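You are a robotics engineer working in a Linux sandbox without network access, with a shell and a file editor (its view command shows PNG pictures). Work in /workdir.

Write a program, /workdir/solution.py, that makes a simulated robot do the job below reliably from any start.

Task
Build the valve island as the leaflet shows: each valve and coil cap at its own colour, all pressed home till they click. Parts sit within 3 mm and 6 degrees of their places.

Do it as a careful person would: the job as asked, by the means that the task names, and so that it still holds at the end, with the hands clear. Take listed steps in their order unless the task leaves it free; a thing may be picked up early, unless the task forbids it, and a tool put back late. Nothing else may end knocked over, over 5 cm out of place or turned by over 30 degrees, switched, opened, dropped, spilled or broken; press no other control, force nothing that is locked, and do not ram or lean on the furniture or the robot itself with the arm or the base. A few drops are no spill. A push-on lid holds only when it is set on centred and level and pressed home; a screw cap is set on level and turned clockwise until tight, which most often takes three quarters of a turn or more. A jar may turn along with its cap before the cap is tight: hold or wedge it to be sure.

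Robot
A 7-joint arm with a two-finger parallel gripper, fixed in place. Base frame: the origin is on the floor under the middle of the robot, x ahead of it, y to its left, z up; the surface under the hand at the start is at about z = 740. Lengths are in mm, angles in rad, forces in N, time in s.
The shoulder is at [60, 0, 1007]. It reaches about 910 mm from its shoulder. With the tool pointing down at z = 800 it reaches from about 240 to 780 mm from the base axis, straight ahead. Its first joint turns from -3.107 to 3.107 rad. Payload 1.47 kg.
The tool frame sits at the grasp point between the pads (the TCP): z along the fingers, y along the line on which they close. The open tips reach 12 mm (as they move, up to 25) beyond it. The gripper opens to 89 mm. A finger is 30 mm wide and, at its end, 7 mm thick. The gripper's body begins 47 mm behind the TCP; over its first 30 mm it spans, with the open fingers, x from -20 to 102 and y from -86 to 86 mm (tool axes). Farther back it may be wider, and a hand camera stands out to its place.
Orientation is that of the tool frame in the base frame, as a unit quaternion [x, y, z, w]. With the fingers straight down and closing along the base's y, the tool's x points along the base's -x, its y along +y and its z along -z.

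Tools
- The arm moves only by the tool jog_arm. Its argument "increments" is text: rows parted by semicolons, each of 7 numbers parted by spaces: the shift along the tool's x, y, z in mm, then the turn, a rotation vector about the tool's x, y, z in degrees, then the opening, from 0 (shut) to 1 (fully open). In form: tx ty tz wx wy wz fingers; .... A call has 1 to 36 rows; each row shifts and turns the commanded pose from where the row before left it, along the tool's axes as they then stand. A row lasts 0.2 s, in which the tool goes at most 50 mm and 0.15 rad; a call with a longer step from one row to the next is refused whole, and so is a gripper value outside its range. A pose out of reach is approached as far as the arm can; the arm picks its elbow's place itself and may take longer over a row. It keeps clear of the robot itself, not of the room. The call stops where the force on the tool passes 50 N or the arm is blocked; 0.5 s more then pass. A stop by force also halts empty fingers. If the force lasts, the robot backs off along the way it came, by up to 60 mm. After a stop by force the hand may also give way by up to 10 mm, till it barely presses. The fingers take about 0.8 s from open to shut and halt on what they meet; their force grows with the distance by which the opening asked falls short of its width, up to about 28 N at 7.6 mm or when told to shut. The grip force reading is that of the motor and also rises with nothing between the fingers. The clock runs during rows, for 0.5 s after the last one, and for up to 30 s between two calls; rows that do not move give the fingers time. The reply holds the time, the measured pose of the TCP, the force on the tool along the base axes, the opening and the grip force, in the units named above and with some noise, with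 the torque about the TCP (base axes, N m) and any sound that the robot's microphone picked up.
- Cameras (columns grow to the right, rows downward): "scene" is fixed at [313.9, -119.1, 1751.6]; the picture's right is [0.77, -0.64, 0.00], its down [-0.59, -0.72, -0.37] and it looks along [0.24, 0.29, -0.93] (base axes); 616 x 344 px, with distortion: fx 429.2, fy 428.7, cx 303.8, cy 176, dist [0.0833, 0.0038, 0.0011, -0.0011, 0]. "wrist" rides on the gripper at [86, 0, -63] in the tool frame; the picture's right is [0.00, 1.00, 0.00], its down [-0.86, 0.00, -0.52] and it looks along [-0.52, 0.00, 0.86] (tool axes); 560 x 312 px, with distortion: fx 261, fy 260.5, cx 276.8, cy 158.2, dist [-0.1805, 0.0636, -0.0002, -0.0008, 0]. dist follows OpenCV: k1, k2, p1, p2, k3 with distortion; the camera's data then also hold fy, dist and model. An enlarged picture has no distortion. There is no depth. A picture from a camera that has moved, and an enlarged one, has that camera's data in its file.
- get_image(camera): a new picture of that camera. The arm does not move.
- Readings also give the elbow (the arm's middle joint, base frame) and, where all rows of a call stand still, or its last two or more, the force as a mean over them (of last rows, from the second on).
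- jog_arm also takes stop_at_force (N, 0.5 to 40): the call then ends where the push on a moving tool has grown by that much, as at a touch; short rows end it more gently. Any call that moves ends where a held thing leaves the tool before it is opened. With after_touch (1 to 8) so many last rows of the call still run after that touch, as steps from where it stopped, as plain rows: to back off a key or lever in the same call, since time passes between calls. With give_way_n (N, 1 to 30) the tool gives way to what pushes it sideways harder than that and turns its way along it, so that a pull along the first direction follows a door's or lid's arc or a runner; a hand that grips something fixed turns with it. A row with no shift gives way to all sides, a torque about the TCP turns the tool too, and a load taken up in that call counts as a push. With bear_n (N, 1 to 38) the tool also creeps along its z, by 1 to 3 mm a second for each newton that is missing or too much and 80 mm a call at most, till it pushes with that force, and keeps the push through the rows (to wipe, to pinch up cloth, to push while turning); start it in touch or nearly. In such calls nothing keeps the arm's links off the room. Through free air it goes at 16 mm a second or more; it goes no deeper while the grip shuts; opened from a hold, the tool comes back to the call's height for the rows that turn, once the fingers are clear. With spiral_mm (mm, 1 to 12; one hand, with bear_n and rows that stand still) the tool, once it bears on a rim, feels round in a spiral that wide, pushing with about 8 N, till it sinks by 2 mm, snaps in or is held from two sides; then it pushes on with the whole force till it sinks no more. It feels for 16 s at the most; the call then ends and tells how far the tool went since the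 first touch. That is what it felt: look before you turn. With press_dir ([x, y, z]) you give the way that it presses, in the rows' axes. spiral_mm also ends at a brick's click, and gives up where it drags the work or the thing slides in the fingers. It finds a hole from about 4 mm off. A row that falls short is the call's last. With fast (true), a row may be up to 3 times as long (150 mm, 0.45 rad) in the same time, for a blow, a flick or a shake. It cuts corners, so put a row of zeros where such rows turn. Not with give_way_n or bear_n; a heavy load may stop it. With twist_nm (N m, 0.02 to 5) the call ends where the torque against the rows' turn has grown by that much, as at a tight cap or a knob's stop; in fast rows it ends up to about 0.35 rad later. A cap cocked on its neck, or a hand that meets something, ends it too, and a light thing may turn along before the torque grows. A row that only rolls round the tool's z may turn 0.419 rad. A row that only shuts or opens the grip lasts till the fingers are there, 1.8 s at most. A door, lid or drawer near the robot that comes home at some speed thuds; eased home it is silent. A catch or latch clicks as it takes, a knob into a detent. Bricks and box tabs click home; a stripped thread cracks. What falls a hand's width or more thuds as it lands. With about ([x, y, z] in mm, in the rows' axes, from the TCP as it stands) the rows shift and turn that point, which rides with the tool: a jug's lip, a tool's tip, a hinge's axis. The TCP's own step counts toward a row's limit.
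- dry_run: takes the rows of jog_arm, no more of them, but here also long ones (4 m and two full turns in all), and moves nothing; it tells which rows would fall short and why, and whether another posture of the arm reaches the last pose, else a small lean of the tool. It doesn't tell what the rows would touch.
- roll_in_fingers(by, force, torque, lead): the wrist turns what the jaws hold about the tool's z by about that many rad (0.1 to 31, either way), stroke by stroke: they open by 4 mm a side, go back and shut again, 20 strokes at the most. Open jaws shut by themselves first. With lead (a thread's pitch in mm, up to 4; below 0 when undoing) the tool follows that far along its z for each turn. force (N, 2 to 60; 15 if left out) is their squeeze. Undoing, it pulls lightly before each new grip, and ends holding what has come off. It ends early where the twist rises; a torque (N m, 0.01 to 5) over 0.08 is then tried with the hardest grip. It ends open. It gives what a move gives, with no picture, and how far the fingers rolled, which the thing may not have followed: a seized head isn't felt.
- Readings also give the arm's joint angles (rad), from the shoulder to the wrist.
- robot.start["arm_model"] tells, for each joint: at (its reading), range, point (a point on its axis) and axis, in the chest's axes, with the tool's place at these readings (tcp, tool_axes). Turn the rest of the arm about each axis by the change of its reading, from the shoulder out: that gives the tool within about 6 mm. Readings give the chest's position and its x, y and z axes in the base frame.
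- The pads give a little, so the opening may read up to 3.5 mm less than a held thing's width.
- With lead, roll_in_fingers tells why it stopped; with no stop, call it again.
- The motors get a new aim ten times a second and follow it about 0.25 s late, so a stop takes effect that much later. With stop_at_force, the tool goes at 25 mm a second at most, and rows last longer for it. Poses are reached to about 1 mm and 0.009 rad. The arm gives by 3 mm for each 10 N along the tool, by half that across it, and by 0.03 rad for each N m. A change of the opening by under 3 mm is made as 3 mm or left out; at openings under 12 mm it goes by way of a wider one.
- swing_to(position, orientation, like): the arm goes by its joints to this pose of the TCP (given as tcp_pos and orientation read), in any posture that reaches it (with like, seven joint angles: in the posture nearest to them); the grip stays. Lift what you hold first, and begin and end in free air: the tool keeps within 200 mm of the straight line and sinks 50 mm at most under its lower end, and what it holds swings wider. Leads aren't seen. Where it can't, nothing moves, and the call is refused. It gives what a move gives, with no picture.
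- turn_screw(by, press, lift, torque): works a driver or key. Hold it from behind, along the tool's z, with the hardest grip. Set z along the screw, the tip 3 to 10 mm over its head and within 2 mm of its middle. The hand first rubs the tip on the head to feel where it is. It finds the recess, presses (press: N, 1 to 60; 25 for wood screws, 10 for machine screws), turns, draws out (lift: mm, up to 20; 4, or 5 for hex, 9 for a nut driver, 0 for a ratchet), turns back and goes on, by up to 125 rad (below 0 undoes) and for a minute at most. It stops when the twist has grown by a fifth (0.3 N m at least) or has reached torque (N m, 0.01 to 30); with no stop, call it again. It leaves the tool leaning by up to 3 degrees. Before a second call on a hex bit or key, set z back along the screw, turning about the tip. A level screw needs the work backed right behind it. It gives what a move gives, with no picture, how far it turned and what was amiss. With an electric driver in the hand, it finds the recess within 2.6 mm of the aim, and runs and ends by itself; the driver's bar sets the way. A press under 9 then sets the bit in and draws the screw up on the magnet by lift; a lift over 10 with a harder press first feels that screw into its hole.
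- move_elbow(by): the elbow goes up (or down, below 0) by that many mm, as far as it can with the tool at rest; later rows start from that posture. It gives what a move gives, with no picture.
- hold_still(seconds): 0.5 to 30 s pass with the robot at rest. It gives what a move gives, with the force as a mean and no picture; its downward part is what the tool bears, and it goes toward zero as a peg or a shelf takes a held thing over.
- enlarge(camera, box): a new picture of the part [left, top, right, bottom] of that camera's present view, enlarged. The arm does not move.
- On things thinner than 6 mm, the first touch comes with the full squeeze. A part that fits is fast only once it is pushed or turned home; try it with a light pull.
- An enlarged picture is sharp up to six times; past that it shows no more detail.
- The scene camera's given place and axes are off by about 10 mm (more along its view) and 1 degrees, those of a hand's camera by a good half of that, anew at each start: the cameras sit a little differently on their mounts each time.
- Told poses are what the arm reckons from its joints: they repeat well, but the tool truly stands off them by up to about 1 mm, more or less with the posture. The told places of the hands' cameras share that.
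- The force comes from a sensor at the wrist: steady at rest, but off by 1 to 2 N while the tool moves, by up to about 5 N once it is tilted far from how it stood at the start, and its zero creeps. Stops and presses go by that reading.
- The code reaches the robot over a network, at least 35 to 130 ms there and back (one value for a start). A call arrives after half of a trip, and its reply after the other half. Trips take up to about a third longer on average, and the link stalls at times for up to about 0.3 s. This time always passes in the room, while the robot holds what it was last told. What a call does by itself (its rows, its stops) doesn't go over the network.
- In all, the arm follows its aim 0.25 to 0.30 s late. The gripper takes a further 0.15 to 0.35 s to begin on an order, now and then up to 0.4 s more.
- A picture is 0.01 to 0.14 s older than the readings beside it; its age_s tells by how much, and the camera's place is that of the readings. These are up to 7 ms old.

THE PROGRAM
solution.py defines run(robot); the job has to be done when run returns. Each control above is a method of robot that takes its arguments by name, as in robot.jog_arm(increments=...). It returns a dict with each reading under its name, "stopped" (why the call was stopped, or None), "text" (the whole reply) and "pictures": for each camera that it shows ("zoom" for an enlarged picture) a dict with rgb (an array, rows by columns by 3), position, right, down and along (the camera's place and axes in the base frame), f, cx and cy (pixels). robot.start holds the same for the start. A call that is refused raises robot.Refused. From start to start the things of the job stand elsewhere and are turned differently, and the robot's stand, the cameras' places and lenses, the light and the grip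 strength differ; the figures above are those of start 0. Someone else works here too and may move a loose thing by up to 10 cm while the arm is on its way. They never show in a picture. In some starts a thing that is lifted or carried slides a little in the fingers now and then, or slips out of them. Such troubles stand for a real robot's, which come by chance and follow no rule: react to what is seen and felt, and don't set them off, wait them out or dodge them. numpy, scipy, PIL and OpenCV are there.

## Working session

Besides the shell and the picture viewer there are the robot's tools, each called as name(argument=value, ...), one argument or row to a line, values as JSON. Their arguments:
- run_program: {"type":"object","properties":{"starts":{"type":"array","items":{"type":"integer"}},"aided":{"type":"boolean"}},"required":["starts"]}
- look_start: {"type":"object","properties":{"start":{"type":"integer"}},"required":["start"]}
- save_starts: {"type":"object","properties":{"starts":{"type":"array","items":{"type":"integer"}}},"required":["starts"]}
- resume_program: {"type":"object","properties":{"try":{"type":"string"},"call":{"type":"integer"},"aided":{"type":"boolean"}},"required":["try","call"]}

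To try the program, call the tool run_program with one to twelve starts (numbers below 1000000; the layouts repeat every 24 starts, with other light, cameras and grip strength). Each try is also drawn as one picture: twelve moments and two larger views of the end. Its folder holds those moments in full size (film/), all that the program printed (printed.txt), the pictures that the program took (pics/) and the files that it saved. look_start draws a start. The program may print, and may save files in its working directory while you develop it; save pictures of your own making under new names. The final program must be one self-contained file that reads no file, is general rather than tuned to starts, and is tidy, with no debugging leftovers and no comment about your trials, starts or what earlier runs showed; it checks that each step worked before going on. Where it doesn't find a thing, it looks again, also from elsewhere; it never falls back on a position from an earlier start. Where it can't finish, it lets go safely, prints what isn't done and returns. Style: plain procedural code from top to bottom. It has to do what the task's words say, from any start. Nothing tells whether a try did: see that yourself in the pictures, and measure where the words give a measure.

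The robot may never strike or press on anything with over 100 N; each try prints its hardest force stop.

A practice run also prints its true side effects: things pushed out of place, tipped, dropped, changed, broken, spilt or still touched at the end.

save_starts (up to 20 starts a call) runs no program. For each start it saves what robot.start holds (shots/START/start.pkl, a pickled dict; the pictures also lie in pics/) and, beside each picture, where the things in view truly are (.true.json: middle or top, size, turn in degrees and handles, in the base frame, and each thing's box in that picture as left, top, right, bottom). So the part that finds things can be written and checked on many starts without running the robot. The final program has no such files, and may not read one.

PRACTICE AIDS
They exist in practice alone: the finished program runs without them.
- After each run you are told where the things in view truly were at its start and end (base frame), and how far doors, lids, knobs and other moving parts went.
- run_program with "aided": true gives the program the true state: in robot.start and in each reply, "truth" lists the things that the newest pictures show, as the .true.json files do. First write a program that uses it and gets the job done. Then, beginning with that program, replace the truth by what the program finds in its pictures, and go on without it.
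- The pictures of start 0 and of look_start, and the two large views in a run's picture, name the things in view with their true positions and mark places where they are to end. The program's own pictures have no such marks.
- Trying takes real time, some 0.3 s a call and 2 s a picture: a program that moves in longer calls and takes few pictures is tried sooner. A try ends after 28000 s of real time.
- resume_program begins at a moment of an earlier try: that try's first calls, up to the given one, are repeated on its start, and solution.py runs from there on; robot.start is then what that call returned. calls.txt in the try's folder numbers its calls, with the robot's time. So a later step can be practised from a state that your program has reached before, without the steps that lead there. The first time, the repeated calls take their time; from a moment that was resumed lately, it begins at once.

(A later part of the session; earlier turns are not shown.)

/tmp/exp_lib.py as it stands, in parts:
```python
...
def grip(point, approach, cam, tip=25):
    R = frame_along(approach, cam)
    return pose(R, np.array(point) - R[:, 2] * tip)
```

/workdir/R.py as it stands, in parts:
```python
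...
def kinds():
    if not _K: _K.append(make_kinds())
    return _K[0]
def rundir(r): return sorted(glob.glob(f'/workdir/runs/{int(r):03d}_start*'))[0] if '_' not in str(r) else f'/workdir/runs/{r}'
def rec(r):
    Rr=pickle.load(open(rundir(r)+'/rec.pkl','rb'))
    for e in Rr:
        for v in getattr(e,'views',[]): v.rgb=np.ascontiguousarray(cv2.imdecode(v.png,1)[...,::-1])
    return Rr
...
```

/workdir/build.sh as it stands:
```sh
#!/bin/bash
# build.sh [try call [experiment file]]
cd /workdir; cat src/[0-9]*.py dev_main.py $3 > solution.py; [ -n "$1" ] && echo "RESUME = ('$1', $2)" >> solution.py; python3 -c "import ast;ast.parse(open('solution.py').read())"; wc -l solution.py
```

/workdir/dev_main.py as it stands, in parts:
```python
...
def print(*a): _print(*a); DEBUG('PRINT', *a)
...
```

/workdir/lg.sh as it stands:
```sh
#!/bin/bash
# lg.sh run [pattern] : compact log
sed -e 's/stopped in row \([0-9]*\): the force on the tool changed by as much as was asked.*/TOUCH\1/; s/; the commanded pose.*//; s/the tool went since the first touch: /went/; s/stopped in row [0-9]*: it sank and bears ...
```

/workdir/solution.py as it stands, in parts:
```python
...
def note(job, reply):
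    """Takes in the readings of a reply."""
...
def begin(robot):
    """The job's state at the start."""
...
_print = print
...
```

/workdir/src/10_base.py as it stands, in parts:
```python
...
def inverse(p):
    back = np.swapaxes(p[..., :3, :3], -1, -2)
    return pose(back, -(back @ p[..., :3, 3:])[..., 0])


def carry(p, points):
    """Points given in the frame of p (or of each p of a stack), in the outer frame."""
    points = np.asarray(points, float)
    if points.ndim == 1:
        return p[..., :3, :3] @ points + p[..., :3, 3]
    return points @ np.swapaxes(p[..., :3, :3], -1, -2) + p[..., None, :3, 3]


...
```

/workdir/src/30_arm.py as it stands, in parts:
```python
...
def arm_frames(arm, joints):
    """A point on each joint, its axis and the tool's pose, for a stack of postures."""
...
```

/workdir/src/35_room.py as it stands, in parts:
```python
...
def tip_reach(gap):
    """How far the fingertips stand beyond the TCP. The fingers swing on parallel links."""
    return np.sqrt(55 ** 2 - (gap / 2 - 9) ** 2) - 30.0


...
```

View /workdir/runs/029_start4/film.png

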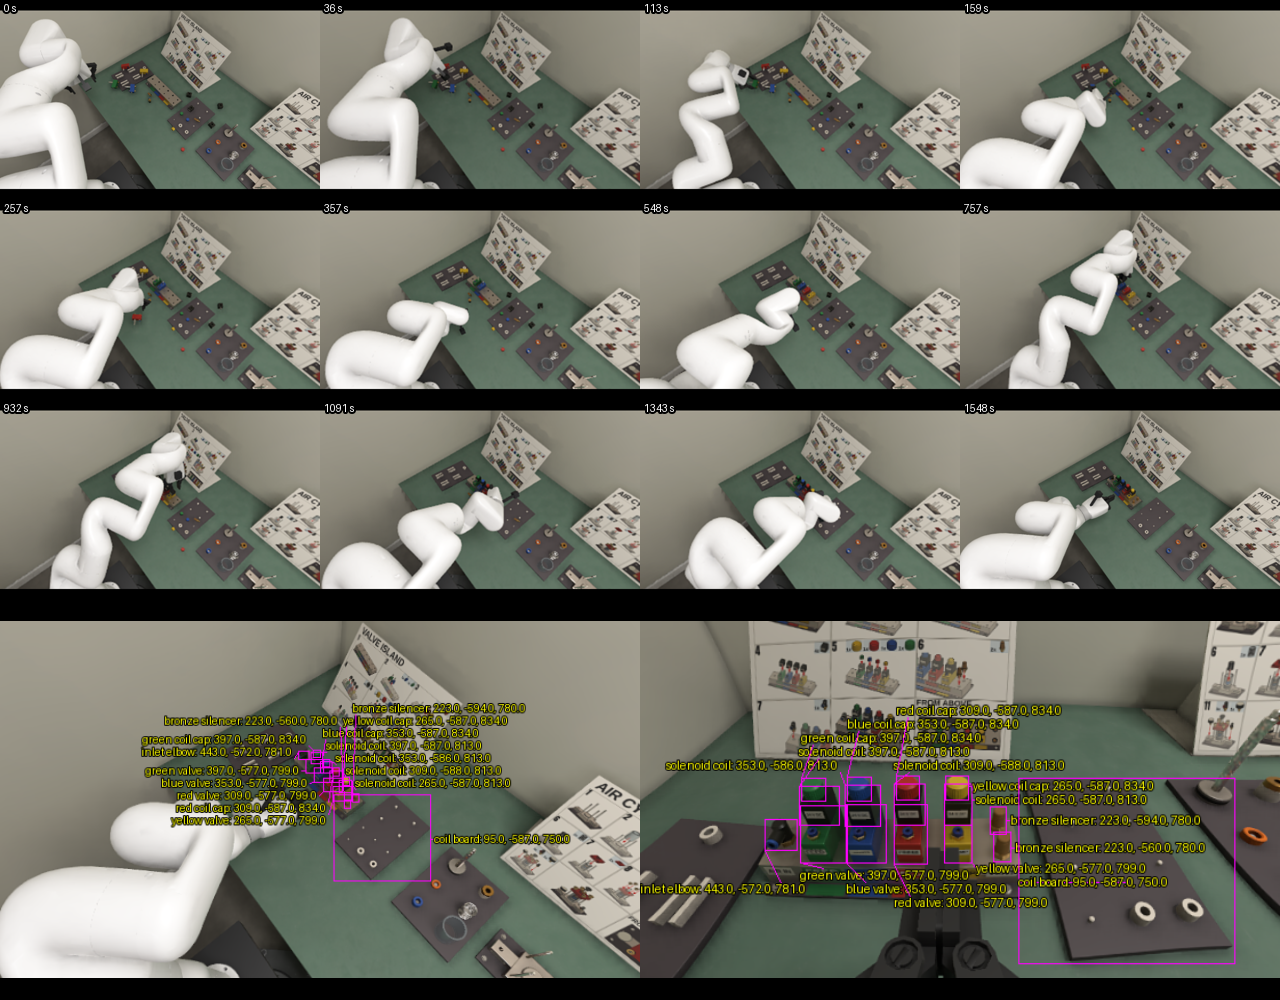

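```bash
cd /workdir && tail -n +9 R.py | head -40; cat sub.py par.sh; cat > t.py <<'E'
from R import *
Rr=rec('029_start4')
S=[e for e in Rr if e.tag=='survey'][0]
print(S.manifold.round(2))
np.set_printoptions(suppress=True,precision=2,linewidth=200)
for a,b in [([-0.7,0.8,-0.1,1.6,-0.1,0.1,0],[-1.3,0.4,-0.1,1.5,0.6,1.2,1.5]),([-1.2,-0.2,-0.2,2.8,-1.3,-0.5,0.7],[-1.3,0.1,-0.1,2.3,-0.2,0.3,1.]),([-1.5,0.9,0,1.1,-0.5,0.8,-2.1],[-1.3,0.8,0,1.2,0.1,0.9,-0.2]),([-1.3,-0.1,-0.1,2.9,0.2,-0.7,-0.1],[-1.3,0.2,0,2.3,0.4,0.2,0.7])]:
    p,_,T=arm_frames(S.arm,np.linspace(a,b,5))
    for k in range(5): print(T[k,:3,3].round(),carry(inverse(S.manifold),T[k,:3,3]).round(),T[k,:3,2], 'wrist',p[k,5].round())
    print()
print(S.arm.limits)
E
python3 t.py
```

```text
    Rr=pickle.load(open(rundir(r)+'/rec.pkl','rb'))
    for e in Rr:
        for v in getattr(e,'views',[]): v.rgb=np.ascontiguousarray(cv2.imdecode(v.png,1)[...,::-1])
    return Rr
def jobof(Rr,e=None):
    S=[x for x in Rr if x.tag=='survey'][0]
    job=Bag(manifold=S.manifold,fixtures=S.fixtures,foreign=np.unpackbits(S.foreign)[:np.prod(MAP_SIZE)].reshape(MAP_SIZE).astype(bool),balance=S.balance,arm=S.arm,lens=S.lens,random=np.random.default_rng(0),failures=[],held=None,gap=60)
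    note_heights(job)
    job.parts=list_parts(job) if 0 else [Bag(kind=kinds()[n],pose=p,home=False,seat=job.manifold@pose(place=q)) for (n,p),q in zip((e or S).parts,SEATS)]
    return job
SEATS=[(x,0,0) for x in STATIONS.values()]+[(x,10,28) for x in STATIONS.values()]+[(x,10,55) for x in STATIONS.values()]+[(108,17,0),(108,-17,0),(-112,0,0)]
def ready(job,e):
    part=job.parts[e.index]
    for v in e.views: imagine(job,develop(job,v),placed_parts(job,without=part))
    return part
def show(Rr,calls,out='v/a.png',cols=4,scale=1.0,lines=True):
    ims=[]
    for e in Rr:
        if e.call in calls and hasattr(e,'views'):
            job=jobof(Rr,e); part=ready(job,e)
            for v in e.views:
                im=draw(part.kind.form,e.pose,v,scale=1.4) if lines else cv2.resize((255*(v.rgb[:,:,::-1]/255.)**.75).astype(np.uint8),None,fx=1.4,fy=1.4)
                w=im.shape[1]; h=im.shape[0]; im=np.ascontiguousarray(im[:,(w-int(h*1.15))//2:(w+int(h*1.15))//2]); cv2.putText(im,f'{e.call} {e.tag}',(4,16),0,.55,(255,255,255)); ims.append(im)
    mont(ims,cols,out,scale)
def state(Rr,call):
    st=[e for e in Rr if e.tag=='state' and e.call<=call][-1]
    job=jobof(Rr); vars(job).update(st.job)
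    for p,q in zip(job.parts,st.parts): vars(p).update(q)
    refresh(job); return job
if __name__=='__main__':
    show(rec(sys.argv[1]),[int(c) for c in sys.argv[2:] if c!='n'],lines='n' not in sys.argv)
def sub(f,a,b):
    f='/workdir/src/'+f
    s=open(f).read(); assert s.count(a)==1,(f,s.count(a),a); open(f,'w').write(s.replace(a,b))
def between(f,a,b,new):
    f='/workdir/src/'+f
    s=open(f).read(); i=s.index(a); j=s.index(b,i+1) if b else len(s); open(f,'w').write(s[:i]+new+s[j:])
#!/bin/bash
# par.sh script args... : splits args over two processes
f=$1; shift; a=(); b=(); i=0
for x in "$@"; do if ((i%2)); then b+=($x); else a+=($x); fi; i=$((i+1)); done
export OMP_NUM_THREADS=1 OPENBLAS_NUM_THREADS=1
python3 $f "${a[@]}" > /tmp/pa.txt 2>&1 & python3 $f "${b[@]}" > /tmp/pb.txt 2>&1; wait; cat /tmp/pa.txt /tmp/pb.txt
[[  -1.     -0.      0.    330.76]
 [   0.     -1.      0.   -576.65]
 [   0.      0.      1.    771.94]
 [   0.      0.      0.      1.  ]]
[ 589. -524.  823.] [-258.  -53.   51.] [ 0.38 -0.47 -0.8 ] wrist [ 443. -374.  975.]
[ 488. -584.  855.] [-157.    7.   83.] [ 0.26 -0.4  -0.88] wrist [ 386. -431. 1036.]
[ 399. -606.  892.] [-68.  29. 121.] [ 0.25 -0.26 -0.93] wrist [ 317. -472. 1098.]
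[ 331. -601.  941.] [  0.  24. 169.] [ 0.34 -0.12 -0.93] wrist [ 239. -497. 1159.]
[ 281. -579. 1006.] [ 50.   3. 234.] [ 0.5  -0.01 -0.86] wrist [ 159. -502. 1220.]

[ 303. -334.  928.] [  28. -243.  156.] [ 0.58 -0.47 -0.67] wrist [  99. -233. 1050.]
[ 262. -424.  930.] [  69. -153.  158.] [ 0.38 -0.6  -0.7 ] wrist [ 105. -267. 1063.]
[ 214. -487.  928.] [117. -90. 156.] [ 0.18 -0.63 -0.75] wrist [ 111. -300. 1074.]
[ 174. -523.  918.] [157. -54. 146.] [ 0.05 -0.57 -0.82] wrist [ 118. -333. 1084.]
[ 152. -536.  903.] [179. -40. 131.] [ 0.01 -0.44 -0.9 ] wrist [ 124. -364. 1093.]

[  55. -769.  883.] [276. 192. 111.] [-0.32 -0.4  -0.86] wrist [ 103. -604. 1076.]
[ 107. -754.  879.] [224. 178. 107.] [-0.21 -0.36 -0.91] wrist [ 133. -598. 1082.]
[ 160. -737.  877.] [171. 160. 105.] [-0.1  -0.31 -0.94] wrist [ 162. -590. 1089.]
[ 214. -717.  877.] [117. 140. 105.] [ 0.02 -0.27 -0.96] wrist [ 190. -580. 1095.]
[ 268. -693.  881.] [ 63. 117. 109.] [ 0.14 -0.21 -0.97] wrist [ 218. -569. 1101.]

[  96. -459.  946.] [ 235. -118.  174.] [ 0.02 -0.86 -0.51] wrist [  96. -208. 1007.]
[ 112. -489.  921.] [219. -88. 149.] [ 0.04 -0.77 -0.63] wrist [ 110. -250. 1019.]
[ 134. -511.  898.] [197. -66. 126.] [ 0.07 -0.67 -0.74] wrist [ 125. -290. 1032.]
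[ 162. -525.  879.] [168. -51. 107.] [ 0.12 -0.54 -0.83] wrist [ 142. -328. 1044.]
[ 197. -532.  864.] [133. -45.  92.] [ 0.19 -0.4  -0.89] wrist [ 161. -363. 1056.]

[[-3.05  3.05]
 [-2.02  2.06]
 [-3.05  3.05]
 [-0.05  3.16]
 [-3.05  3.05]
 [-1.66  3.11]
 [-3.05  3.05]]
```

```bash
cd /workdir && cp solution.py solution_029.py && cat > e1.py <<'E'

def run(robot):
    job = begin(robot)
    def go(q, tag, like=True):
        T = arm_frames(job.arm, np.array([q], float))[2][0]
        try:
            k = dict(like=list(map(float, q))) if like else {}
            r = robot.swing_to(position=T[:3, 3].tolist(), orientation=Rotation.from_matrix(T[:3, :3]).as_quat().tolist(), **k)
            note(job, r); _print(tag, 'ok', np.round(job.joints - q, 2), r['stopped'])
            return True
        except robot.Refused as e:
            _print(tag, 'REFUSED', np.round(job.joints, 2), q); return False
    hub = [-1.1, 0.1, 0, 1.7, 0, 1.2, 0]
    for a, b in [([-0.7,0.78,-0.1,1.55,-0.1,0.1,0],[-1.3,0.4,-0.1,1.5,0.6,1.2,1.5]),([-1.2,-0.2,-0.2,2.8,-1.3,-0.5,0.7],[-1.3,0.1,-0.1,2.3,-0.2,0.3,1.]),([-1.5,0.85,0,1.1,-0.5,0.8,-2.1],[-1.3,0.75,0,1.2,0.1,0.9,-0.2]),([-1.3,-0.1,-0.1,2.9,0.2,-0.7,-0.1],[-1.3,0.2,0,2.3,0.4,0.2,0.7]),
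                 ([-1.,-0.5,0,2.3,-0.2,1.,0.6],[-1.5,-0.6,0,2.5,0,1,0.1])]:
        go(hub, 'hub')
        if go(a, 'a') and not go(b, 'b'):
            go((np.array(a) + b) / 2, 'half'); go(b, 'b')
E
./build.sh "" "" e1.py
```

```text
1869 solution.py
```

run_program(
  starts=[4],
)

```text
start 4: the program ran to its end; ended at 37 s after 15 calls; force stops 0; side effects: none; picture: runs/030_start4/film.png
truly, at the start (base frame, mm): solenoid coil middle [131.0, -617.0, 762.0], turned 180.0 degrees; solenoid coil middle [-14.0, -637.0, 753.0], turned -96.0 degrees; solenoid coil middle [210.0, -683.0, 753.0], turned 123.0 degrees; solenoid coil middle [36.0, -768.0, 753.0], turned 49.0 degrees; green valve middle [583.0, -362.0, 756.0], turned 84.0 degrees; green coil cap middle [145.0, -555.0, 756.0], turned 180.0 degrees; blue valve middle [484.0, -426.0, 758.0], turned 174.0 degrees; blue coil cap middle [95.0, -555.0, 756.0], turned 180.0 degrees; red valve middle [644.0, -500.0, 763.0], turned -6.0 degrees; red coil cap middle [-9.0, -417.0, 747.0], turned -3.0 degrees; yellow valve middle [526.0, -568.0, 761.0], turned 132.0 degrees; yellow coil cap middle [108.0, -454.0, 749.0], turned 0.0 degrees; bronze silencer middle [372.0, -497.0, 747.0], turned 92.0 degrees; bronze silencer middle [58.0, -594.0, 756.0], turned 104.0 degrees; inlet elbow middle [339.0, -468.0, 758.0], turned -122.0 degrees
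truly, at the end (base frame, mm): solenoid coil middle [131.0, -617.0, 762.0], turned 180.0 degrees; solenoid coil middle [-14.0, -637.0, 753.0], turned -96.0 degrees; solenoid coil middle [210.0, -683.0, 753.0], turned 123.0 degrees; solenoid coil middle [36.0, -768.0, 753.0], turned 49.0 degrees; green valve middle [583.0, -362.0, 756.0], turned 84.0 degrees; green coil cap middle [145.0, -555.0, 756.0], turned 180.0 degrees; blue valve middle [484.0, -426.0, 758.0], turned 174.0 degrees; blue coil cap middle [95.0, -555.0, 756.0], turned 180.0 degrees; red valve middle [644.0, -500.0, 763.0], turned -6.0 degrees; red coil cap middle [-9.0, -417.0, 747.0], turned -3.0 degrees; yellow valve middle [526.0, -568.0, 761.0], turned 132.0 degrees; yellow coil cap middle [108.0, -454.0, 749.0], turned 0.0 degrees; bronze silencer middle [372.0, -497.0, 747.0], turned 92.0 degrees; bronze silencer middle [58.0, -594.0, 756.0], turned 104.0 degrees; inlet elbow middle [339.0, -468.0, 758.0], turned -122.0 degrees; stop tube middle [-100.0, -512.0, 759.0], turned -180.0 degrees
hub ok [ 0.03 -0.   -0.03  0.    0.01 -0.   -0.  ] None
a ok [-0.01  0.    0.01 -0.   -0.02  0.    0.02] None
b ok [ 0.04  0.01 -0.05 -0.01  0.02  0.01 -0.01] None
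hub ok [ 0.01 -0.   -0.02  0.    0.   -0.   -0.01] None
a ok [ 0.05 -0.01 -0.05  0.    0.    0.01 -0.  ] None
b ok [ 0.    0.    0.   -0.    0.01  0.01 -0.  ] None
hub ok [-0.08 -0.    0.08  0.   -0.01 -0.    0.01] None
a ok [ 0. -0. -0.  0.  0. -0. -0.] None
b ok [ 0.03  0.   -0.04 -0.    0.03  0.01 -0.01] None
hub ok [ 0.04  0.   -0.05  0.    0.    0.   -0.  ] None
a ok [ 0.06  0.   -0.05 -0.    0.01  0.   -0.01] None
b ok [ 0.01 -0.   -0.   -0.   -0.01  0.    0.  ] None
hub ok [-0.08 -0.    0.09  0.   -0.01 -0.    0.01] None
a ok [ 0.02 -0.   -0.01  0.01 -0.01 -0.    0.01] None
b ok [ 0.04 -0.   -0.03  0.   -0.02 -0.    0.02] None
```

```bash
cd /workdir && cat > t.py <<'E'
from R import *
import re
np.set_printoptions(suppress=True,precision=1,linewidth=200)
for run in ('029_start0','029_start12','029_start4','029_start11'):
    Rr=rec(run); L=open(rundir(run)+'/log.txt').read().split('\n')
    for e in Rr:
        if e.tag=='move' and e.name in('silencer','elbow'):
            m=e.move; k=kinds()[e.name]
            g=[l for l in L if ' grip: ' in l and int(l[1:].split()[0])>e.call][0]
            tip=carry(m.grip,Z*tip_reach(m.width))
            T=m.start@m.grip
            i=np.abs(k.grips.tool-m.grip).max((1,2)).argmin()
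            print(run[4:],e.call,e.name[:3],'tip',tip,'z',m.grip[:3,2],'y',m.grip[:3,1],'tipz %.1f'%carry(T,Z*tip_reach(m.width))[2],'down',-m.start[2,:3],'hold %.1f'%k.grips.hold_cost[i],g.split('grip: ')[1][:22],m.way)
E
python3 t.py
```

```text
start0 70 sil tip [ 5.2 -6.6  9. ] z [0.9 0.5 0. ] y [ 0. -0.  1.] tipz 750.6 down [0.9 0.5 0.1] hold 1.7 gap 36.1 for 36.0 slac 4
start0 632 sil tip [-0.   7.1 11.8] z [ 0.  -0.7 -0.7] y [1. 0. 0.] tipz 754.7 down [ 0.  -1.   0.1] hold 2.2 gap 12.4 for 13.4 slac 0
start0 668 sil tip [-0.  -1.2  2. ] z [ 0. -1.  0.] y [1. 0. 0.] tipz 747.1 down [-0.  -1.   0.1] hold 1.5 gap 8.5 for 15.0 slack 4
start0 685 sil tip [-0.9  1.6 24.6] z [ 0.5 -0.8  0.3] y [0.9 0.5 0. ] tipz 748.0 down [ 0.4 -0.9  0.1] hold 2.2 gap 13.6 for 14.4 slac 7
start0 709 sil tip [-0.   7.1 11.8] z [ 0.  -0.7 -0.7] y [1. 0. 0.] tipz 754.6 down [ 0.  -1.   0.1] hold 2.2 gap 12.4 for 13.4 slac 0
start0 801 elb tip [-4.  -9.4  9.5] z [ 0.9 -0.5  0. ] y [ 0. -0. -1.] tipz 753.2 down [ 0.9 -0.4 -0.1] hold 1.5 gap 6.0 for 37.0 slack 29
start0 819 elb tip [-3.5 -9.6  9.5] z [ 1.  -0.3  0. ] y [ 0. -0. -1.] tipz 752.5 down [ 1.  -0.3  0. ] hold 1.9 gap 36.8 for 37.0 slac 29
start0 842 elb tip [ 2.6 10.2  9.5] z [1. 0. 0.] y [ 0.  0. -1.] tipz 748.2 down [ 1.  -0.1  0.1] hold 1.3 gap 36.8 for 37.0 slac 29
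start0 865 elb tip [ 2.6 10.2  9.5] z [1. 0. 0.] y [ 0.  0. -1.] tipz 748.4 down [ 1.  -0.1  0.1] hold 1.3 gap 36.8 for 37.0 slac 29
start0 888 elb tip [ 2.6 10.2  9.5] z [1. 0. 0.] y [ 0.  0. -1.] tipz 748.2 down [ 1.  -0.1  0.1] hold 1.3 gap 37.3 for 37.0 slac 29
start0 911 elb tip [ 0.1 -7.5 24.1] z [ 1.  0. -0.] y [ 0. -1. -0.] tipz 747.5 down [ 1.  -0.1  0.1] hold 1.2 gap 26.5 for 31.1 slac 29
start0 934 elb tip [-6.6 -7.5 12.3] z [ 0.7  0.  -0.7] y [0. 1. 0.] tipz 754.9 down [ 1.  -0.   0.1] hold 2.2 gap 27.1 for 31.1 slac 0
start12 659 sil tip [-0.  -1.2 14.4] z [ 0. -1.  0.] y [1. 0. 0.] tipz 745.7 down [ 0.  -1.   0.1] hold 1.5 gap 0.0 for 15.0 slack 4
start12 676 sil tip [-0.   1.3 16.9] z [0.  1.  0.3] y [ 1.  0. -0.] tipz 745.4 down [0.  1.  0.1] hold 1.5 gap 16.7 for 15.0 slac 14
start12 698 sil tip [-0.   9.1 11.6] z [ 0.  -0.5 -0.9] y [1. 0. 0.] tipz 756.4 down [-0.  -1.   0.1] hold 2.0 gap 12.7 for 13.5 slac 0
start12 736 sil tip [-3.8 11.9  9. ] z [1.  0.3 0. ] y [ 0. -0.  1.] tipz 749.1 down [0.9 0.5 0.1] hold 2.4 gap 36.0 for 36.0 slac 7
start12 762 sil tip [-0.   7.1 11.8] z [ 0.  -0.7 -0.7] y [1. 0. 0.] tipz 754.3 down [-0.  -1.   0.1] hold 2.2 gap 12.4 for 13.4 slac 0
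start12 843 elb tip [ -0.  -13.7  18.4] z [ 0.  -0.3  1. ] y [1. 0. 0.] tipz 751.0 down [-0.   0.1  1. ] hold 0.8 gap 18.9 for 17.0 slac 0
start12 865 elb tip [ -0.  -12.2  20.1] z [0.  0.3 1. ] y [ 1.  0. -0.] tipz 747.6 down [-0. -0.  1.] hold 0.9 gap 16.1 for 17.0 slac 31
start12 888 elb tip [ 0.  -7.8  9.7] z [ 0.   0.5 -0.9] y [-1.  0. -0.] tipz 756.7 down [-0.  1. -0.] hold 1.2 gap 16.1 for 16.1 slac 0
start4 812 sil tip [-6.6  5.5 13.3] z [ 0.5 -0.5 -0.7] y [ 0.6  0.8 -0. ] tipz 755.5 down [ 0.9 -0.5  0.1] hold 3.3 gap 12.0 for 12.8 slac 0
start4 851 sil tip [6.2 8.4 9. ] z [ 0.9 -0.5  0. ] y [ 0. -0. -1.] tipz 755.2 down [ 0.9 -0.5  0.1] hold 1.7 gap 36.1 for 36.0 slac 0
start4 872 sil tip [-0.   7.1 11.8] z [ 0.  -0.7 -0.7] y [1. 0. 0.] tipz 754.6 down [-0.  -1.   0.1] hold 2.2 gap 12.3 for 13.4 slac 0
start4 913 elb tip [ -0.  -12.2  20.1] z [0.  0.3 1. ] y [ 1.  0. -0.] tipz 748.0 down [-0. -0.  1.] hold 0.9 gap 16.0 for 17.0 slac 31
start4 937 elb tip [ 0.  -5.6 11. ] z [ 0.   0.5 -0.9] y [-1.  0. -0.] tipz 755.1 down [ 0.   1.  -0.1] hold 1.2 gap 16.0 for 16.1 slac 0
start11 645 sil tip [-1.5  8.8 11.1] z [ 0.1 -0.5 -0.9] y [1.  0.2 0. ] tipz 757.0 down [ 0.1 -1.   0. ] hold 2.0 gap 12.8 for 13.6 slac 0
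start11 689 sil tip [-0.   7.1 11.8] z [ 0.  -0.7 -0.7] y [1. 0. 0.] tipz 755.0 down [-0.  -1.   0.1] hold 2.2 gap 12.4 for 13.4 slac 0
start11 727 elb tip [ -0.1 -15.9   9.5] z [-1.  -0.3  0. ] y [-0.  0. -1.] tipz 747.6 down [-1.  -0.2 -0. ] hold 1.8 gap 37.2 for 37.0 slac 15
start11 750 elb tip [ 4.7 -7.5 10.4] z [-0.9  0.  -0.5] y [0. 1. 0.] tipz 753.4 down [-1.  -0.1  0.1] hold 2.0 gap 27.2 for 31.1 slac 1
start11 822 elb tip [ 3.8 -7.5  6.9] z [-0.9  0.  -0.5] y [0. 1. 0.] tipz 752.9 down [-1.  -0.1  0.1] hold 1.6 gap 27.2 for 31.1 slac 1
start11 897 elb tip [ 3.8 -7.5  6.9] z [-0.9  0.  -0.5] y [0. 1. 0.] tipz 752.9 down [-1.  -0.1  0.1] hold 1.6 gap 26.8 for 31.1 slac 1
start11 923 elb tip [10.2 -7.5 12.3] z [ 0.  0. -1.] y [0. 1. 0.] tipz 761.3 down [-0. -0. -1.] hold 1.1 gap 27.2 for 31.1 slac 0
```

```bash
cd /workdir && ./lg.sh 029_start0 | awk -F'[][]' '$2>=795 && $2<=990' | grep -v "push\|shut in" | cut -c1-170
```

```text
[795] inspect: silencer n3 c0.97 e0.65 err[ 0.4 -0.2 0.8] tilt 1/0 yaw -26/153
[795] misfit: 0.3 -0.6 0.7 4.1 True
[801] inspect: elbow n3 c0.85 e0.35 err[ 0.7 -0.2 1.7] tilt 84/94 yaw -101/-46
[801] misfit: 37.7 -34.7 84.4 -10.6 False
[801] move: elbow cost 7.9 axis [ 0. -0. -1.] lean 7/30 w37.0 open 46.0 way 29 at [-144. 37. -20.]
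[806] glance: elbow n1 c0.86 e0.36 err[ 0.7 -0. 1.6] tilt 84/94 yaw -101/-46 near 0.36 far 0.38 moved [ 0.2 0. 0.1 -0. -0. 0. ]
[810] grip: gap 6.0 for 37.0 slack [-0.1 0. 0.4 -0. 0.2 -0. ] F[0.2, -0.6, 7.0]
[811] PRINT: elbow: the fingers did not close on the part as they should
[819] inspect: elbow n3 c0.92 e0.36 err[ 0.2 -1.4 0.9] tilt 93/94 yaw -76/-49
[819] misfit: 35.5 -37.6 92.8 14.0 False
[819] move: elbow cost 8.8 axis [ 0. -0. -1.] lean 3/15 w37.0 open 46.0 way 29 at [-145. 32. -20.]
[823] glance: elbow n1 c0.87 e0.47 err[-0. -0.1 -0.4] tilt 93/94 yaw -75/-49 near 0.37 far 0.47 moved [ 1.5 -0.5 1.3 -0.3 -0.2 -0.1] FAR
[827] grip: gap 36.8 for 37.0 slack [ 0.5 0. 0.2 0. -0.1 0. ] F[0.1, 0.1, -0.2]
[831] glance: elbow n1 c0.88 e0.42 err[0.6 1.1 0.7] tilt 93/94 yaw -21/-25 near 0.32 far 0.42 moved [-2.7 0. 0.8 -0. 7.5 -0. ] FAR
[833] set down at: 0.5
[842] inspect: elbow n3 c0.90 e0.55 err[ 2.2 0.1 -0.1] tilt 95/94 yaw -144/-141
[842] misfit: 201.3 -39.8 95.1 -54.0 False
[842] move: elbow cost 7.0 axis [ 0. 0. -1.] lean 8/3 w37.0 open 46.0 way 29 at [ 17. -167. -22.]
[846] glance: elbow n1 c0.92 e0.50 err[ 2.1 0.1 -0.1] tilt 95/94 yaw -144/-141 near 0.50 far 0.51 moved [-0. 0. -0. -0. -0. -0.]
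[850] grip: gap 36.8 for 37.0 slack [ 0. 0. -0.1 0. -0.1 -0. ] F[0.4, 0.0, 0.0]
[854] glance: elbow n1 c0.91 e0.49 err[ 2. -0.2 0.8] tilt 93/92 yaw -88/-57 near 0.49 far 0.53 moved [ 0. -0.1 0.1 -0. 0. 0. ]
[856] set down at: 0.7
[865] inspect: elbow n3 c0.89 e0.54 err[ 2.7 -0.1 0.2] tilt 95/94 yaw -142/-138
[865] misfit: 202.5 -39.5 94.8 -52.2 False
[865] move: elbow cost 6.9 axis [ 0. 0. -1.] lean 8/3 w37.0 open 46.0 way 29 at [ 17. -168. -22.]
[869] glance: elbow n1 c0.92 e0.50 err[ 2.7 -0.2 0.1] tilt 95/94 yaw -142/-138 near 0.50 far 0.51 moved [ 0.1 0.1 0.1 -0. -0. 0. ]
[873] grip: gap 36.8 for 37.0 slack [-0.2 0. 0.2 -0. -0.1 0. ] F[0.1, -0.3, -0.1]
[877] glance: elbow n1 c0.90 e0.52 err[2.4 0.1 1.2] tilt 93/93 yaw -90/-68 near 0.52 far 0.58 moved [-0.1 0.1 -0.1 0. 0. -0. ]
[879] set down at: 1.2
[888] inspect: elbow n3 c0.90 e0.55 err[2.2 0.6 0. ] tilt 95/94 yaw -140/-138
[888] misfit: 202.4 -39.8 95.1 -49.7 False
[888] move: elbow cost 7.0 axis [ 0. 0. -1.] lean 8/3 w37.0 open 46.0 way 29 at [ 16. -169. -22.]
[892] glance: elbow n1 c0.92 e0.48 err[2.2 0.6 0. ] tilt 95/94 yaw -140/-138 near 0.48 far 0.52 moved [-0. 0. -0. 0. -0. -0.]
[896] grip: gap 37.3 for 37.0 slack [ 0. 0. 0.1 -0. 0.1 0. ] F[0.2, -0.3, -0.4]
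[900] glance: elbow n1 c0.92 e0.51 err[ 1.9 -0.3 -0.1] tilt 93/92 yaw -92/-69 near 0.51 far 0.56 moved [-0. -0. -0. 0. 0. -0.]
[902] set down at: 0.8
[911] inspect: elbow n3 c0.89 e0.54 err[2. 0.3 0. ] tilt 95/94 yaw -136/-137
[911] misfit: 202.1 -39.8 95.1 -45.7 False
[911] move: elbow cost 6.9 axis [ 0. -1. -0.] lean 7/3 w31.1 open 40.0 way 29 at [ 16. -168. -22.]
[916] glance: elbow n1 c0.92 e0.49 err[1.8 0.3 0.1] tilt 95/94 yaw -136/-137 near 0.49 far 0.51 moved [-0. -0.2 -0. -0. 0. -0. ]
[920] grip: gap 26.5 for 31.1 slack [-0.4 -0. -0.3 0. 0.1 -0. ] F[0.6, -0.5, -0.2]
[924] glance: elbow n1 c0.90 e0.41 err[ 0.1 0.3 -0. ] tilt 93/92 yaw -93/-79 near 0.41 far 0.44 moved [-0. -0.1 -0. -0. 0. -0. ]
[926] set down at: 0.4
[934] inspect: elbow n3 c0.92 e0.53 err[ 1.8 -0.6 -0.4] tilt 95/94 yaw -111/-139
[934] misfit: 201.9 -40.7 94.9 -21.4 False
[934] move: elbow cost 4.5 axis [0. 1. 0.] lean 50/45 w31.1 open 40.0 way 0 at [ 17. -167. -23.]
[939] glance: elbow n1 c0.90 e0.52 err[ 1.9 0.6 -0.8] tilt 96/94 yaw -110/-139 near 0.39 far 0.52 moved [-1.8 -0.3 -1. -0.4 0.8 0.3] FAR
[943] grip: gap 27.1 for 31.1 slack [-0.5 0. 0. -0. 0.2 -0. ] F[2.3, -0.1, -0.6]
[948] glance: elbow n1 c0.51 e0.43 err[ 0.9 -0.6 1.4] tilt 0/2 yaw -90/-89 near 0.43 far 0.49 moved [ 0. -0. 0. -0. 0. 0.]
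[950] lowered: [-0. 0.7 0.9] F[2.5, -0.4, 0.4] gap 27.1 TOUCH8
[954] [4.3, -1.0, 15.8] heard: snap
[954] pressed: [ 0.2 1.2 -0.7] F[4.3, -1.0, 15.8] gap 26.9 heard: snap
[963] inspect: elbow n3 c0.88 e0.60 err[-0.6 -0.3 -0. ] tilt 1/0 yaw -90/-89
[963] misfit: 0.6 -0.9 0.5 0.0 True
[969] inspect: coil n3 c0.87 e0.63 err[ 0.8 -0.6 0.1] tilt 1/0 yaw -92/-91
[969] misfit: 1.0 -0.2 1.3 -1.7 False
[975] inspect: coil n3 c0.83 e0.62 err[ 0.3 -0.6 0.1] tilt 2/0 yaw -91/-91
[975] misfit: 0.8 -0.2 1.9 -1.3 False
[981] inspect: coil n3 c0.84 e0.62 err[ 0.5 -0.1 0.1] tilt 2/0 yaw -91/-90
[981] misfit: 0.3 -0.2 2.0 -0.9 False
[987] inspect: coil n3 c0.85 e0.59 err[ 0.9 -1.1 0.1] tilt 1/0 yaw -91/-90
[987] misfit: 1.3 -0.3 1.3 -0.8 False
[987] PRINT: The valve island is built.
```

```bash
cd /workdir && ./lg.sh 029_start0 | awk -F'[][]' '$2>=709 && $2<=796' | grep -v "push\|shut in" | cut -c1-150; ./lg.sh 029_start12 | awk -F'[][]' '$2>=762 && $2<=837' | grep -v "push\|shut in" | cut -c1-150; grep -h "move: coil" runs/029*/log.txt | cut -c1-100; grep -h "inspect: silencer" -A1 runs/029*/log.txt | grep -B1 "True" | cut -c1-110
```

```text
[709] inspect: silencer n3 c0.96 e0.54 err[ 0.5 -0.8 0.8] tilt 95/94 yaw 8/0
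[709] misfit: 187.1 -41.7 94.9 -21.7 False
[709] move: silencer cost 4.6 axis [1. 0. 0.] lean 50/45 w13.4 open 22.0 way 0 at [ -16. -170. -24.]
[714] glance: silencer n1 c0.98 e0.53 err[ 0.6 -1. 0.8] tilt 95/94 yaw 8/0 near 0.53 far 0.58 moved [-0.2 0.1 -0.2 0. 0. -0. ]
[718] grip: gap 12.4 for 13.4 slack [ 0.8 0. -0.3 -0. 0. 0. ] F[-2.2, 1.8, 0.2]
[723] glance: silencer n1 c0.93 e0.38 err[-0.3 -0.6 -0. ] tilt 0/3 yaw 150/150 near 0.38 far 0.44 moved [-0.1 -0. -0.2 0. 0. -0. ]
[725] lowered: [0.5 0.5 8.5] F[-1.9, 1.2, 1.3] gap 12.4 TOUCH4
[731] [-1.4, 1.9, 2.3] went[-1.9, -2.1, -9.9] ; SANK
[731] felt: [ 2.7 -1.1 -1.7] F[-1.4, 1.9, 2.3] gap 12.4 went[-1.9, -2.1, -9.9] ; SANK
[734] pressed: [ 2.7 -1.7 -2.7] F[-4.5, 3.2, 19.7] gap 12.4 
[743] inspect: silencer n3 c0.96 e0.56 err[0.4 0.7 0.6] tilt 1/0 yaw -83/154
[743] misfit: 0.7 0.2 1.2 7.3 False
[748] glance: silencer n1 c0.95 e0.57 err[0.4 0.4 0.7] tilt 1/0 yaw -83/154 near 0.57 far 0.67 moved [-0.1 0.2 -0.1 0. 0. -0. ]
[752] grip: gap 13.1 for 14.1 slack [-0.3 -0. 0.8 -0. -0.2 0. ] F[0.2, -0.3, 0.1]
[753] turned: 7.3 [ 0.2 -1.4 -0.3] [0.0, -0.04, -0.01]
[761] inspect: silencer n3 c0.98 e0.63 err[0.4 0.2 1.4] tilt 1/0 yaw 145/146
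[761] misfit: 0.1 1.0 0.8 -5.1 False
[765] glance: silencer n1 c0.94 e0.75 err[0.6 0.3 1.2] tilt 1/0 yaw 145/146 near 0.75 far 0.76 moved [ 0.2 0.1 0.1 0. -0.1 0. ]
[769] grip: gap 16.8 for 15.0 slack [-0.4 -0. 1. 0. 0.1 -0. ] F[0.6, -0.6, 0.1]
[770] turned: -5.1 [ 0.5 -1.9 -0.4] [-0.05, -0.09, -0.02]
[778] inspect: silencer n3 c0.94 e0.63 err[0.2 0. 1.4] tilt 0/0 yaw -28/153
[778] misfit: 0.3 1.0 0.3 1.6 False
[787] [-2.8, -1.2, 20.4] heard: snap
[788] top press: [ 0.2 0.6 -2.2] F[-0.8, -0.1, 2.3] gap 0.0 
[795] inspect: silencer n3 c0.97 e0.65 err[ 0.4 -0.2 0.8] tilt 1/0 yaw -26/153
[795] misfit: 0.3 -0.6 0.7 4.1 True
[762] inspect: silencer n3 c0.97 e0.57 err[-0.5 -0.4 0.4] tilt 94/94 yaw 170/-3
[762] misfit: 183.6 -41.6 94.2 19.7 False
[762] move: silencer cost 4.6 axis [1. 0. 0.] lean 49/45 w13.4 open 22.0 way 0 at [ -16. -165. -24.]
[767] glance: silencer n1 c0.98 e0.53 err[-0.6 -0.7 0.4] tilt 94/94 yaw 170/-3 near 0.53 far 0.59 moved [-0.2 -0. -0.2 0. 0. -0. ]
[771] grip: gap 12.4 for 13.4 slack [ 1. 0. 0.1 0. -0.1 -0. ] F[-0.2, 0.0, -0.5]
[776] glance: silencer n1 c0.96 e0.53 err[-0.6 -0.8 0.2] tilt 0/1 yaw 150/150 near 0.53 far 0.54 moved [ 0.1 -0.1 0.1 -0. 0. -0. ]
[778] lowered: [-0.4 0.2 7.8] F[-0.1, -0.4, -1.1] gap 12.4 TOUCH5
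[788] pressed: [-0.2 1.1 -0.9] F[-2.3, -1.3, 38.5] gap 12.4 
[797] inspect: silencer n3 c0.97 e0.68 err[-0.2 -0.3 0.5] tilt 0/0 yaw -33/147
[797] misfit: 0.4 0.5 0.3 -3.4 False
[808] [-2.8, -2.1, 28.1] heard: snap
[809] top press: [-0.4 0. -1.3] F[0.4, 0.3, 0.6] gap 0.0 
[816] inspect: silencer n3 c0.97 e0.65 err[-0.6 0.4 0.2] tilt 1/0 yaw -35/147
[816] misfit: 0.2 -0.7 0.8 -4.7 True
[820] glance: silencer n1 c0.98 e0.64 err[-0.8 0.3 0.3] tilt 1/0 yaw -35/147 near 0.64 far 0.66 moved [-0.2 -0. -0.1 -0. 0. 0. ]
[824] grip: gap 13.3 for 14.1 slack [0.2 0. 0. 0. 0.1 0. ] F[0.1, -0.1, 0.0]
[825] turned: -4.7 [ 1.9 -1.8 -0.2] [-0.04, -0.01, -0.1]
[834] inspect: silencer n3 c0.97 e0.63 err[-0.6 0.1 0.3] tilt 1/0 yaw -36/147
[834] misfit: 0.4 -0.7 0.8 -6.0 True
[320 663s] move: coil cost 0.8 axis [1. 0. 0.] lean 15/15 w24.0 open 32.0 way 0 at [275. 183. -32.]
[363 770s] move: coil cost 0.8 axis [1. 0. 0.] lean 0/0 w24.0 open 32.0 way 0 at [133.  97. -32.]
[407 862s] move: coil cost 0.8 axis [1. 0. 0.] lean 1/0 w24.0 open 32.0 way 0 at [312.  -4. -23.]
[449 947s] move: coil cost 0.8 axis [1. 0. 0.] lean 1/0 w24.0 open 32.0 way 0 at [ 75. 131. -33.]
[285 585s] move: coil cost 1.3 axis [-1. -0.  0.] lean 45/None w24.0 open 36.0 way 0 at [245. 225. -
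[308 640s] move: coil cost 0.6 axis [1. 0. 0.] lean 0/0 w24.0 open 32.0 way 0 at [   7. -230.  -33.]
[361 760s] move: coil cost 1.3 axis [-1.  0. -0.] lean 20/0 w24.0 open 32.0 way 0 at [181.  73. -26.
[407 850s] move: coil cost 0.7 axis [1. 0. 0.] lean 1/0 w24.0 open 32.0 way 0 at [297.  40. -24.]
[456 943s] move: coil cost 1.5 axis [1. 0. 0.] lean 15/15 w24.0 open 32.0 way 0 at [262. 126. -23.]
[336 667s] move: coil cost 0.6 axis [1. 0. 0.] lean 0/0 w24.0 open 32.0 way 0 at [242.  32. -23.]
[379 749s] move: coil cost 0.8 axis [-1.  0. -0.] lean 0/0 w24.0 open 32.0 way 0 at [176.  63. -23.]
[425 831s] move: coil cost 1.7 axis [-1. -0.  0.] lean 14/15 w24.0 open 32.0 way 0 at [271. 169. -32
[468 905s] move: coil cost 0.7 axis [1. 0. 0.] lean 0/0 w24.0 open 32.0 way 0 at [ 96.  97. -32.]
[324 651s] move: coil cost 2.3 axis [0. 1. 0.] lean 29/30 w33.6 open 42.0 way 0 at [295. 191. -32.]
[341 679s] move: coil cost 2.9 axis [ 0. -1. -0.] lean 30/30 w28.1 open 36.0 way 0 at [296. 190. -32
[365 739s] move: coil cost 0.7 axis [1. 0. 0.] lean 15/15 w24.0 open 32.0 way 0 at [   2. -204.  -32
[416 837s] move: coil cost 0.6 axis [1. 0. 0.] lean 14/None w24.0 open 32.0 way 0 at [345.  60. -32.
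[477 919s] move: coil cost 3.4 axis [1. 0. 0.] lean 15/15 w24.0 open 32.0 way 1 at [362. -23. -32.]
[500 969s] move: coil cost 0.7 axis [1. 0. 0.] lean 1/0 w24.0 open 32.0 way 0 at [  24. -226.  -32.]
[547 1055s] move: coil cost 0.7 axis [1. 0. 0.] lean 0/0 w24.0 open 32.0 way 0 at [200.  40. -23.]
[593 1149s] move: coil cost 0.7 axis [1. 0. 0.] lean 1/0 w24.0 open 32.0 way 0 at [120. 106. -32.]
[661 1386s] inspect: silencer n3 c0.95 e0.59 err[0.5 0.1 0.9] tilt 2/0 yaw -147/-150
[661 1386s] misfit: 0.3 -0.5 2.2 3.1 True
--
[795 1695s] inspect: silencer n3 c0.97 e0.65 err[ 0.4 -0.2  0.8] tilt 1/0 yaw -26/153
[795 1695s] misfit: 0.3 -0.6 0.7 4.1 True
--
[683 1444s] inspect: silencer n3 c0.96 e0.67 err[-0.   0.1  0.7] tilt 0/0 yaw 163/100
[683 1444s] misfit: 0.4 -1.0 0.3 -2.5 True
--
[721 1517s] inspect: silencer n3 c0.97 e0.67 err[0.4 0.1 1.2] tilt 1/0 yaw -78/102
[721 1517s] misfit: 0.1 -0.4 0.6 -2.6 True
--
[728 1468s] inspect: silencer n3 c0.93 e0.65 err[-0.6  0.6  0.3] tilt 1/0 yaw -152/-151
[728 1468s] misfit: 0.3 -0.6 1.0 -2.3 True
--
[816 1665s] inspect: silencer n3 c0.97 e0.65 err[-0.6  0.4  0.2] tilt 1/0 yaw -35/147
[816 1665s] misfit: 0.2 -0.7 0.8 -4.7 True
--
[834 1699s] inspect: silencer n3 c0.97 e0.63 err[-0.6  0.1  0.3] tilt 1/0 yaw -36/147
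[834 1699s] misfit: 0.4 -0.7 0.8 -6.0 True
--
[844 1704s] inspect: silencer n3 c0.97 e0.59 err[-0.3  0.4  0.1] tilt 1/0 yaw 123/121
[844 1704s] misfit: 0.1 -0.8 1.0 2.6 True
--
[907 1851s] inspect: silencer n3 c0.98 e0.64 err[0.2 0.2 0.4] tilt 1/0 yaw 59/59
[907 1851s] misfit: 0.4 -0.5 0.7 -0.8 True
```

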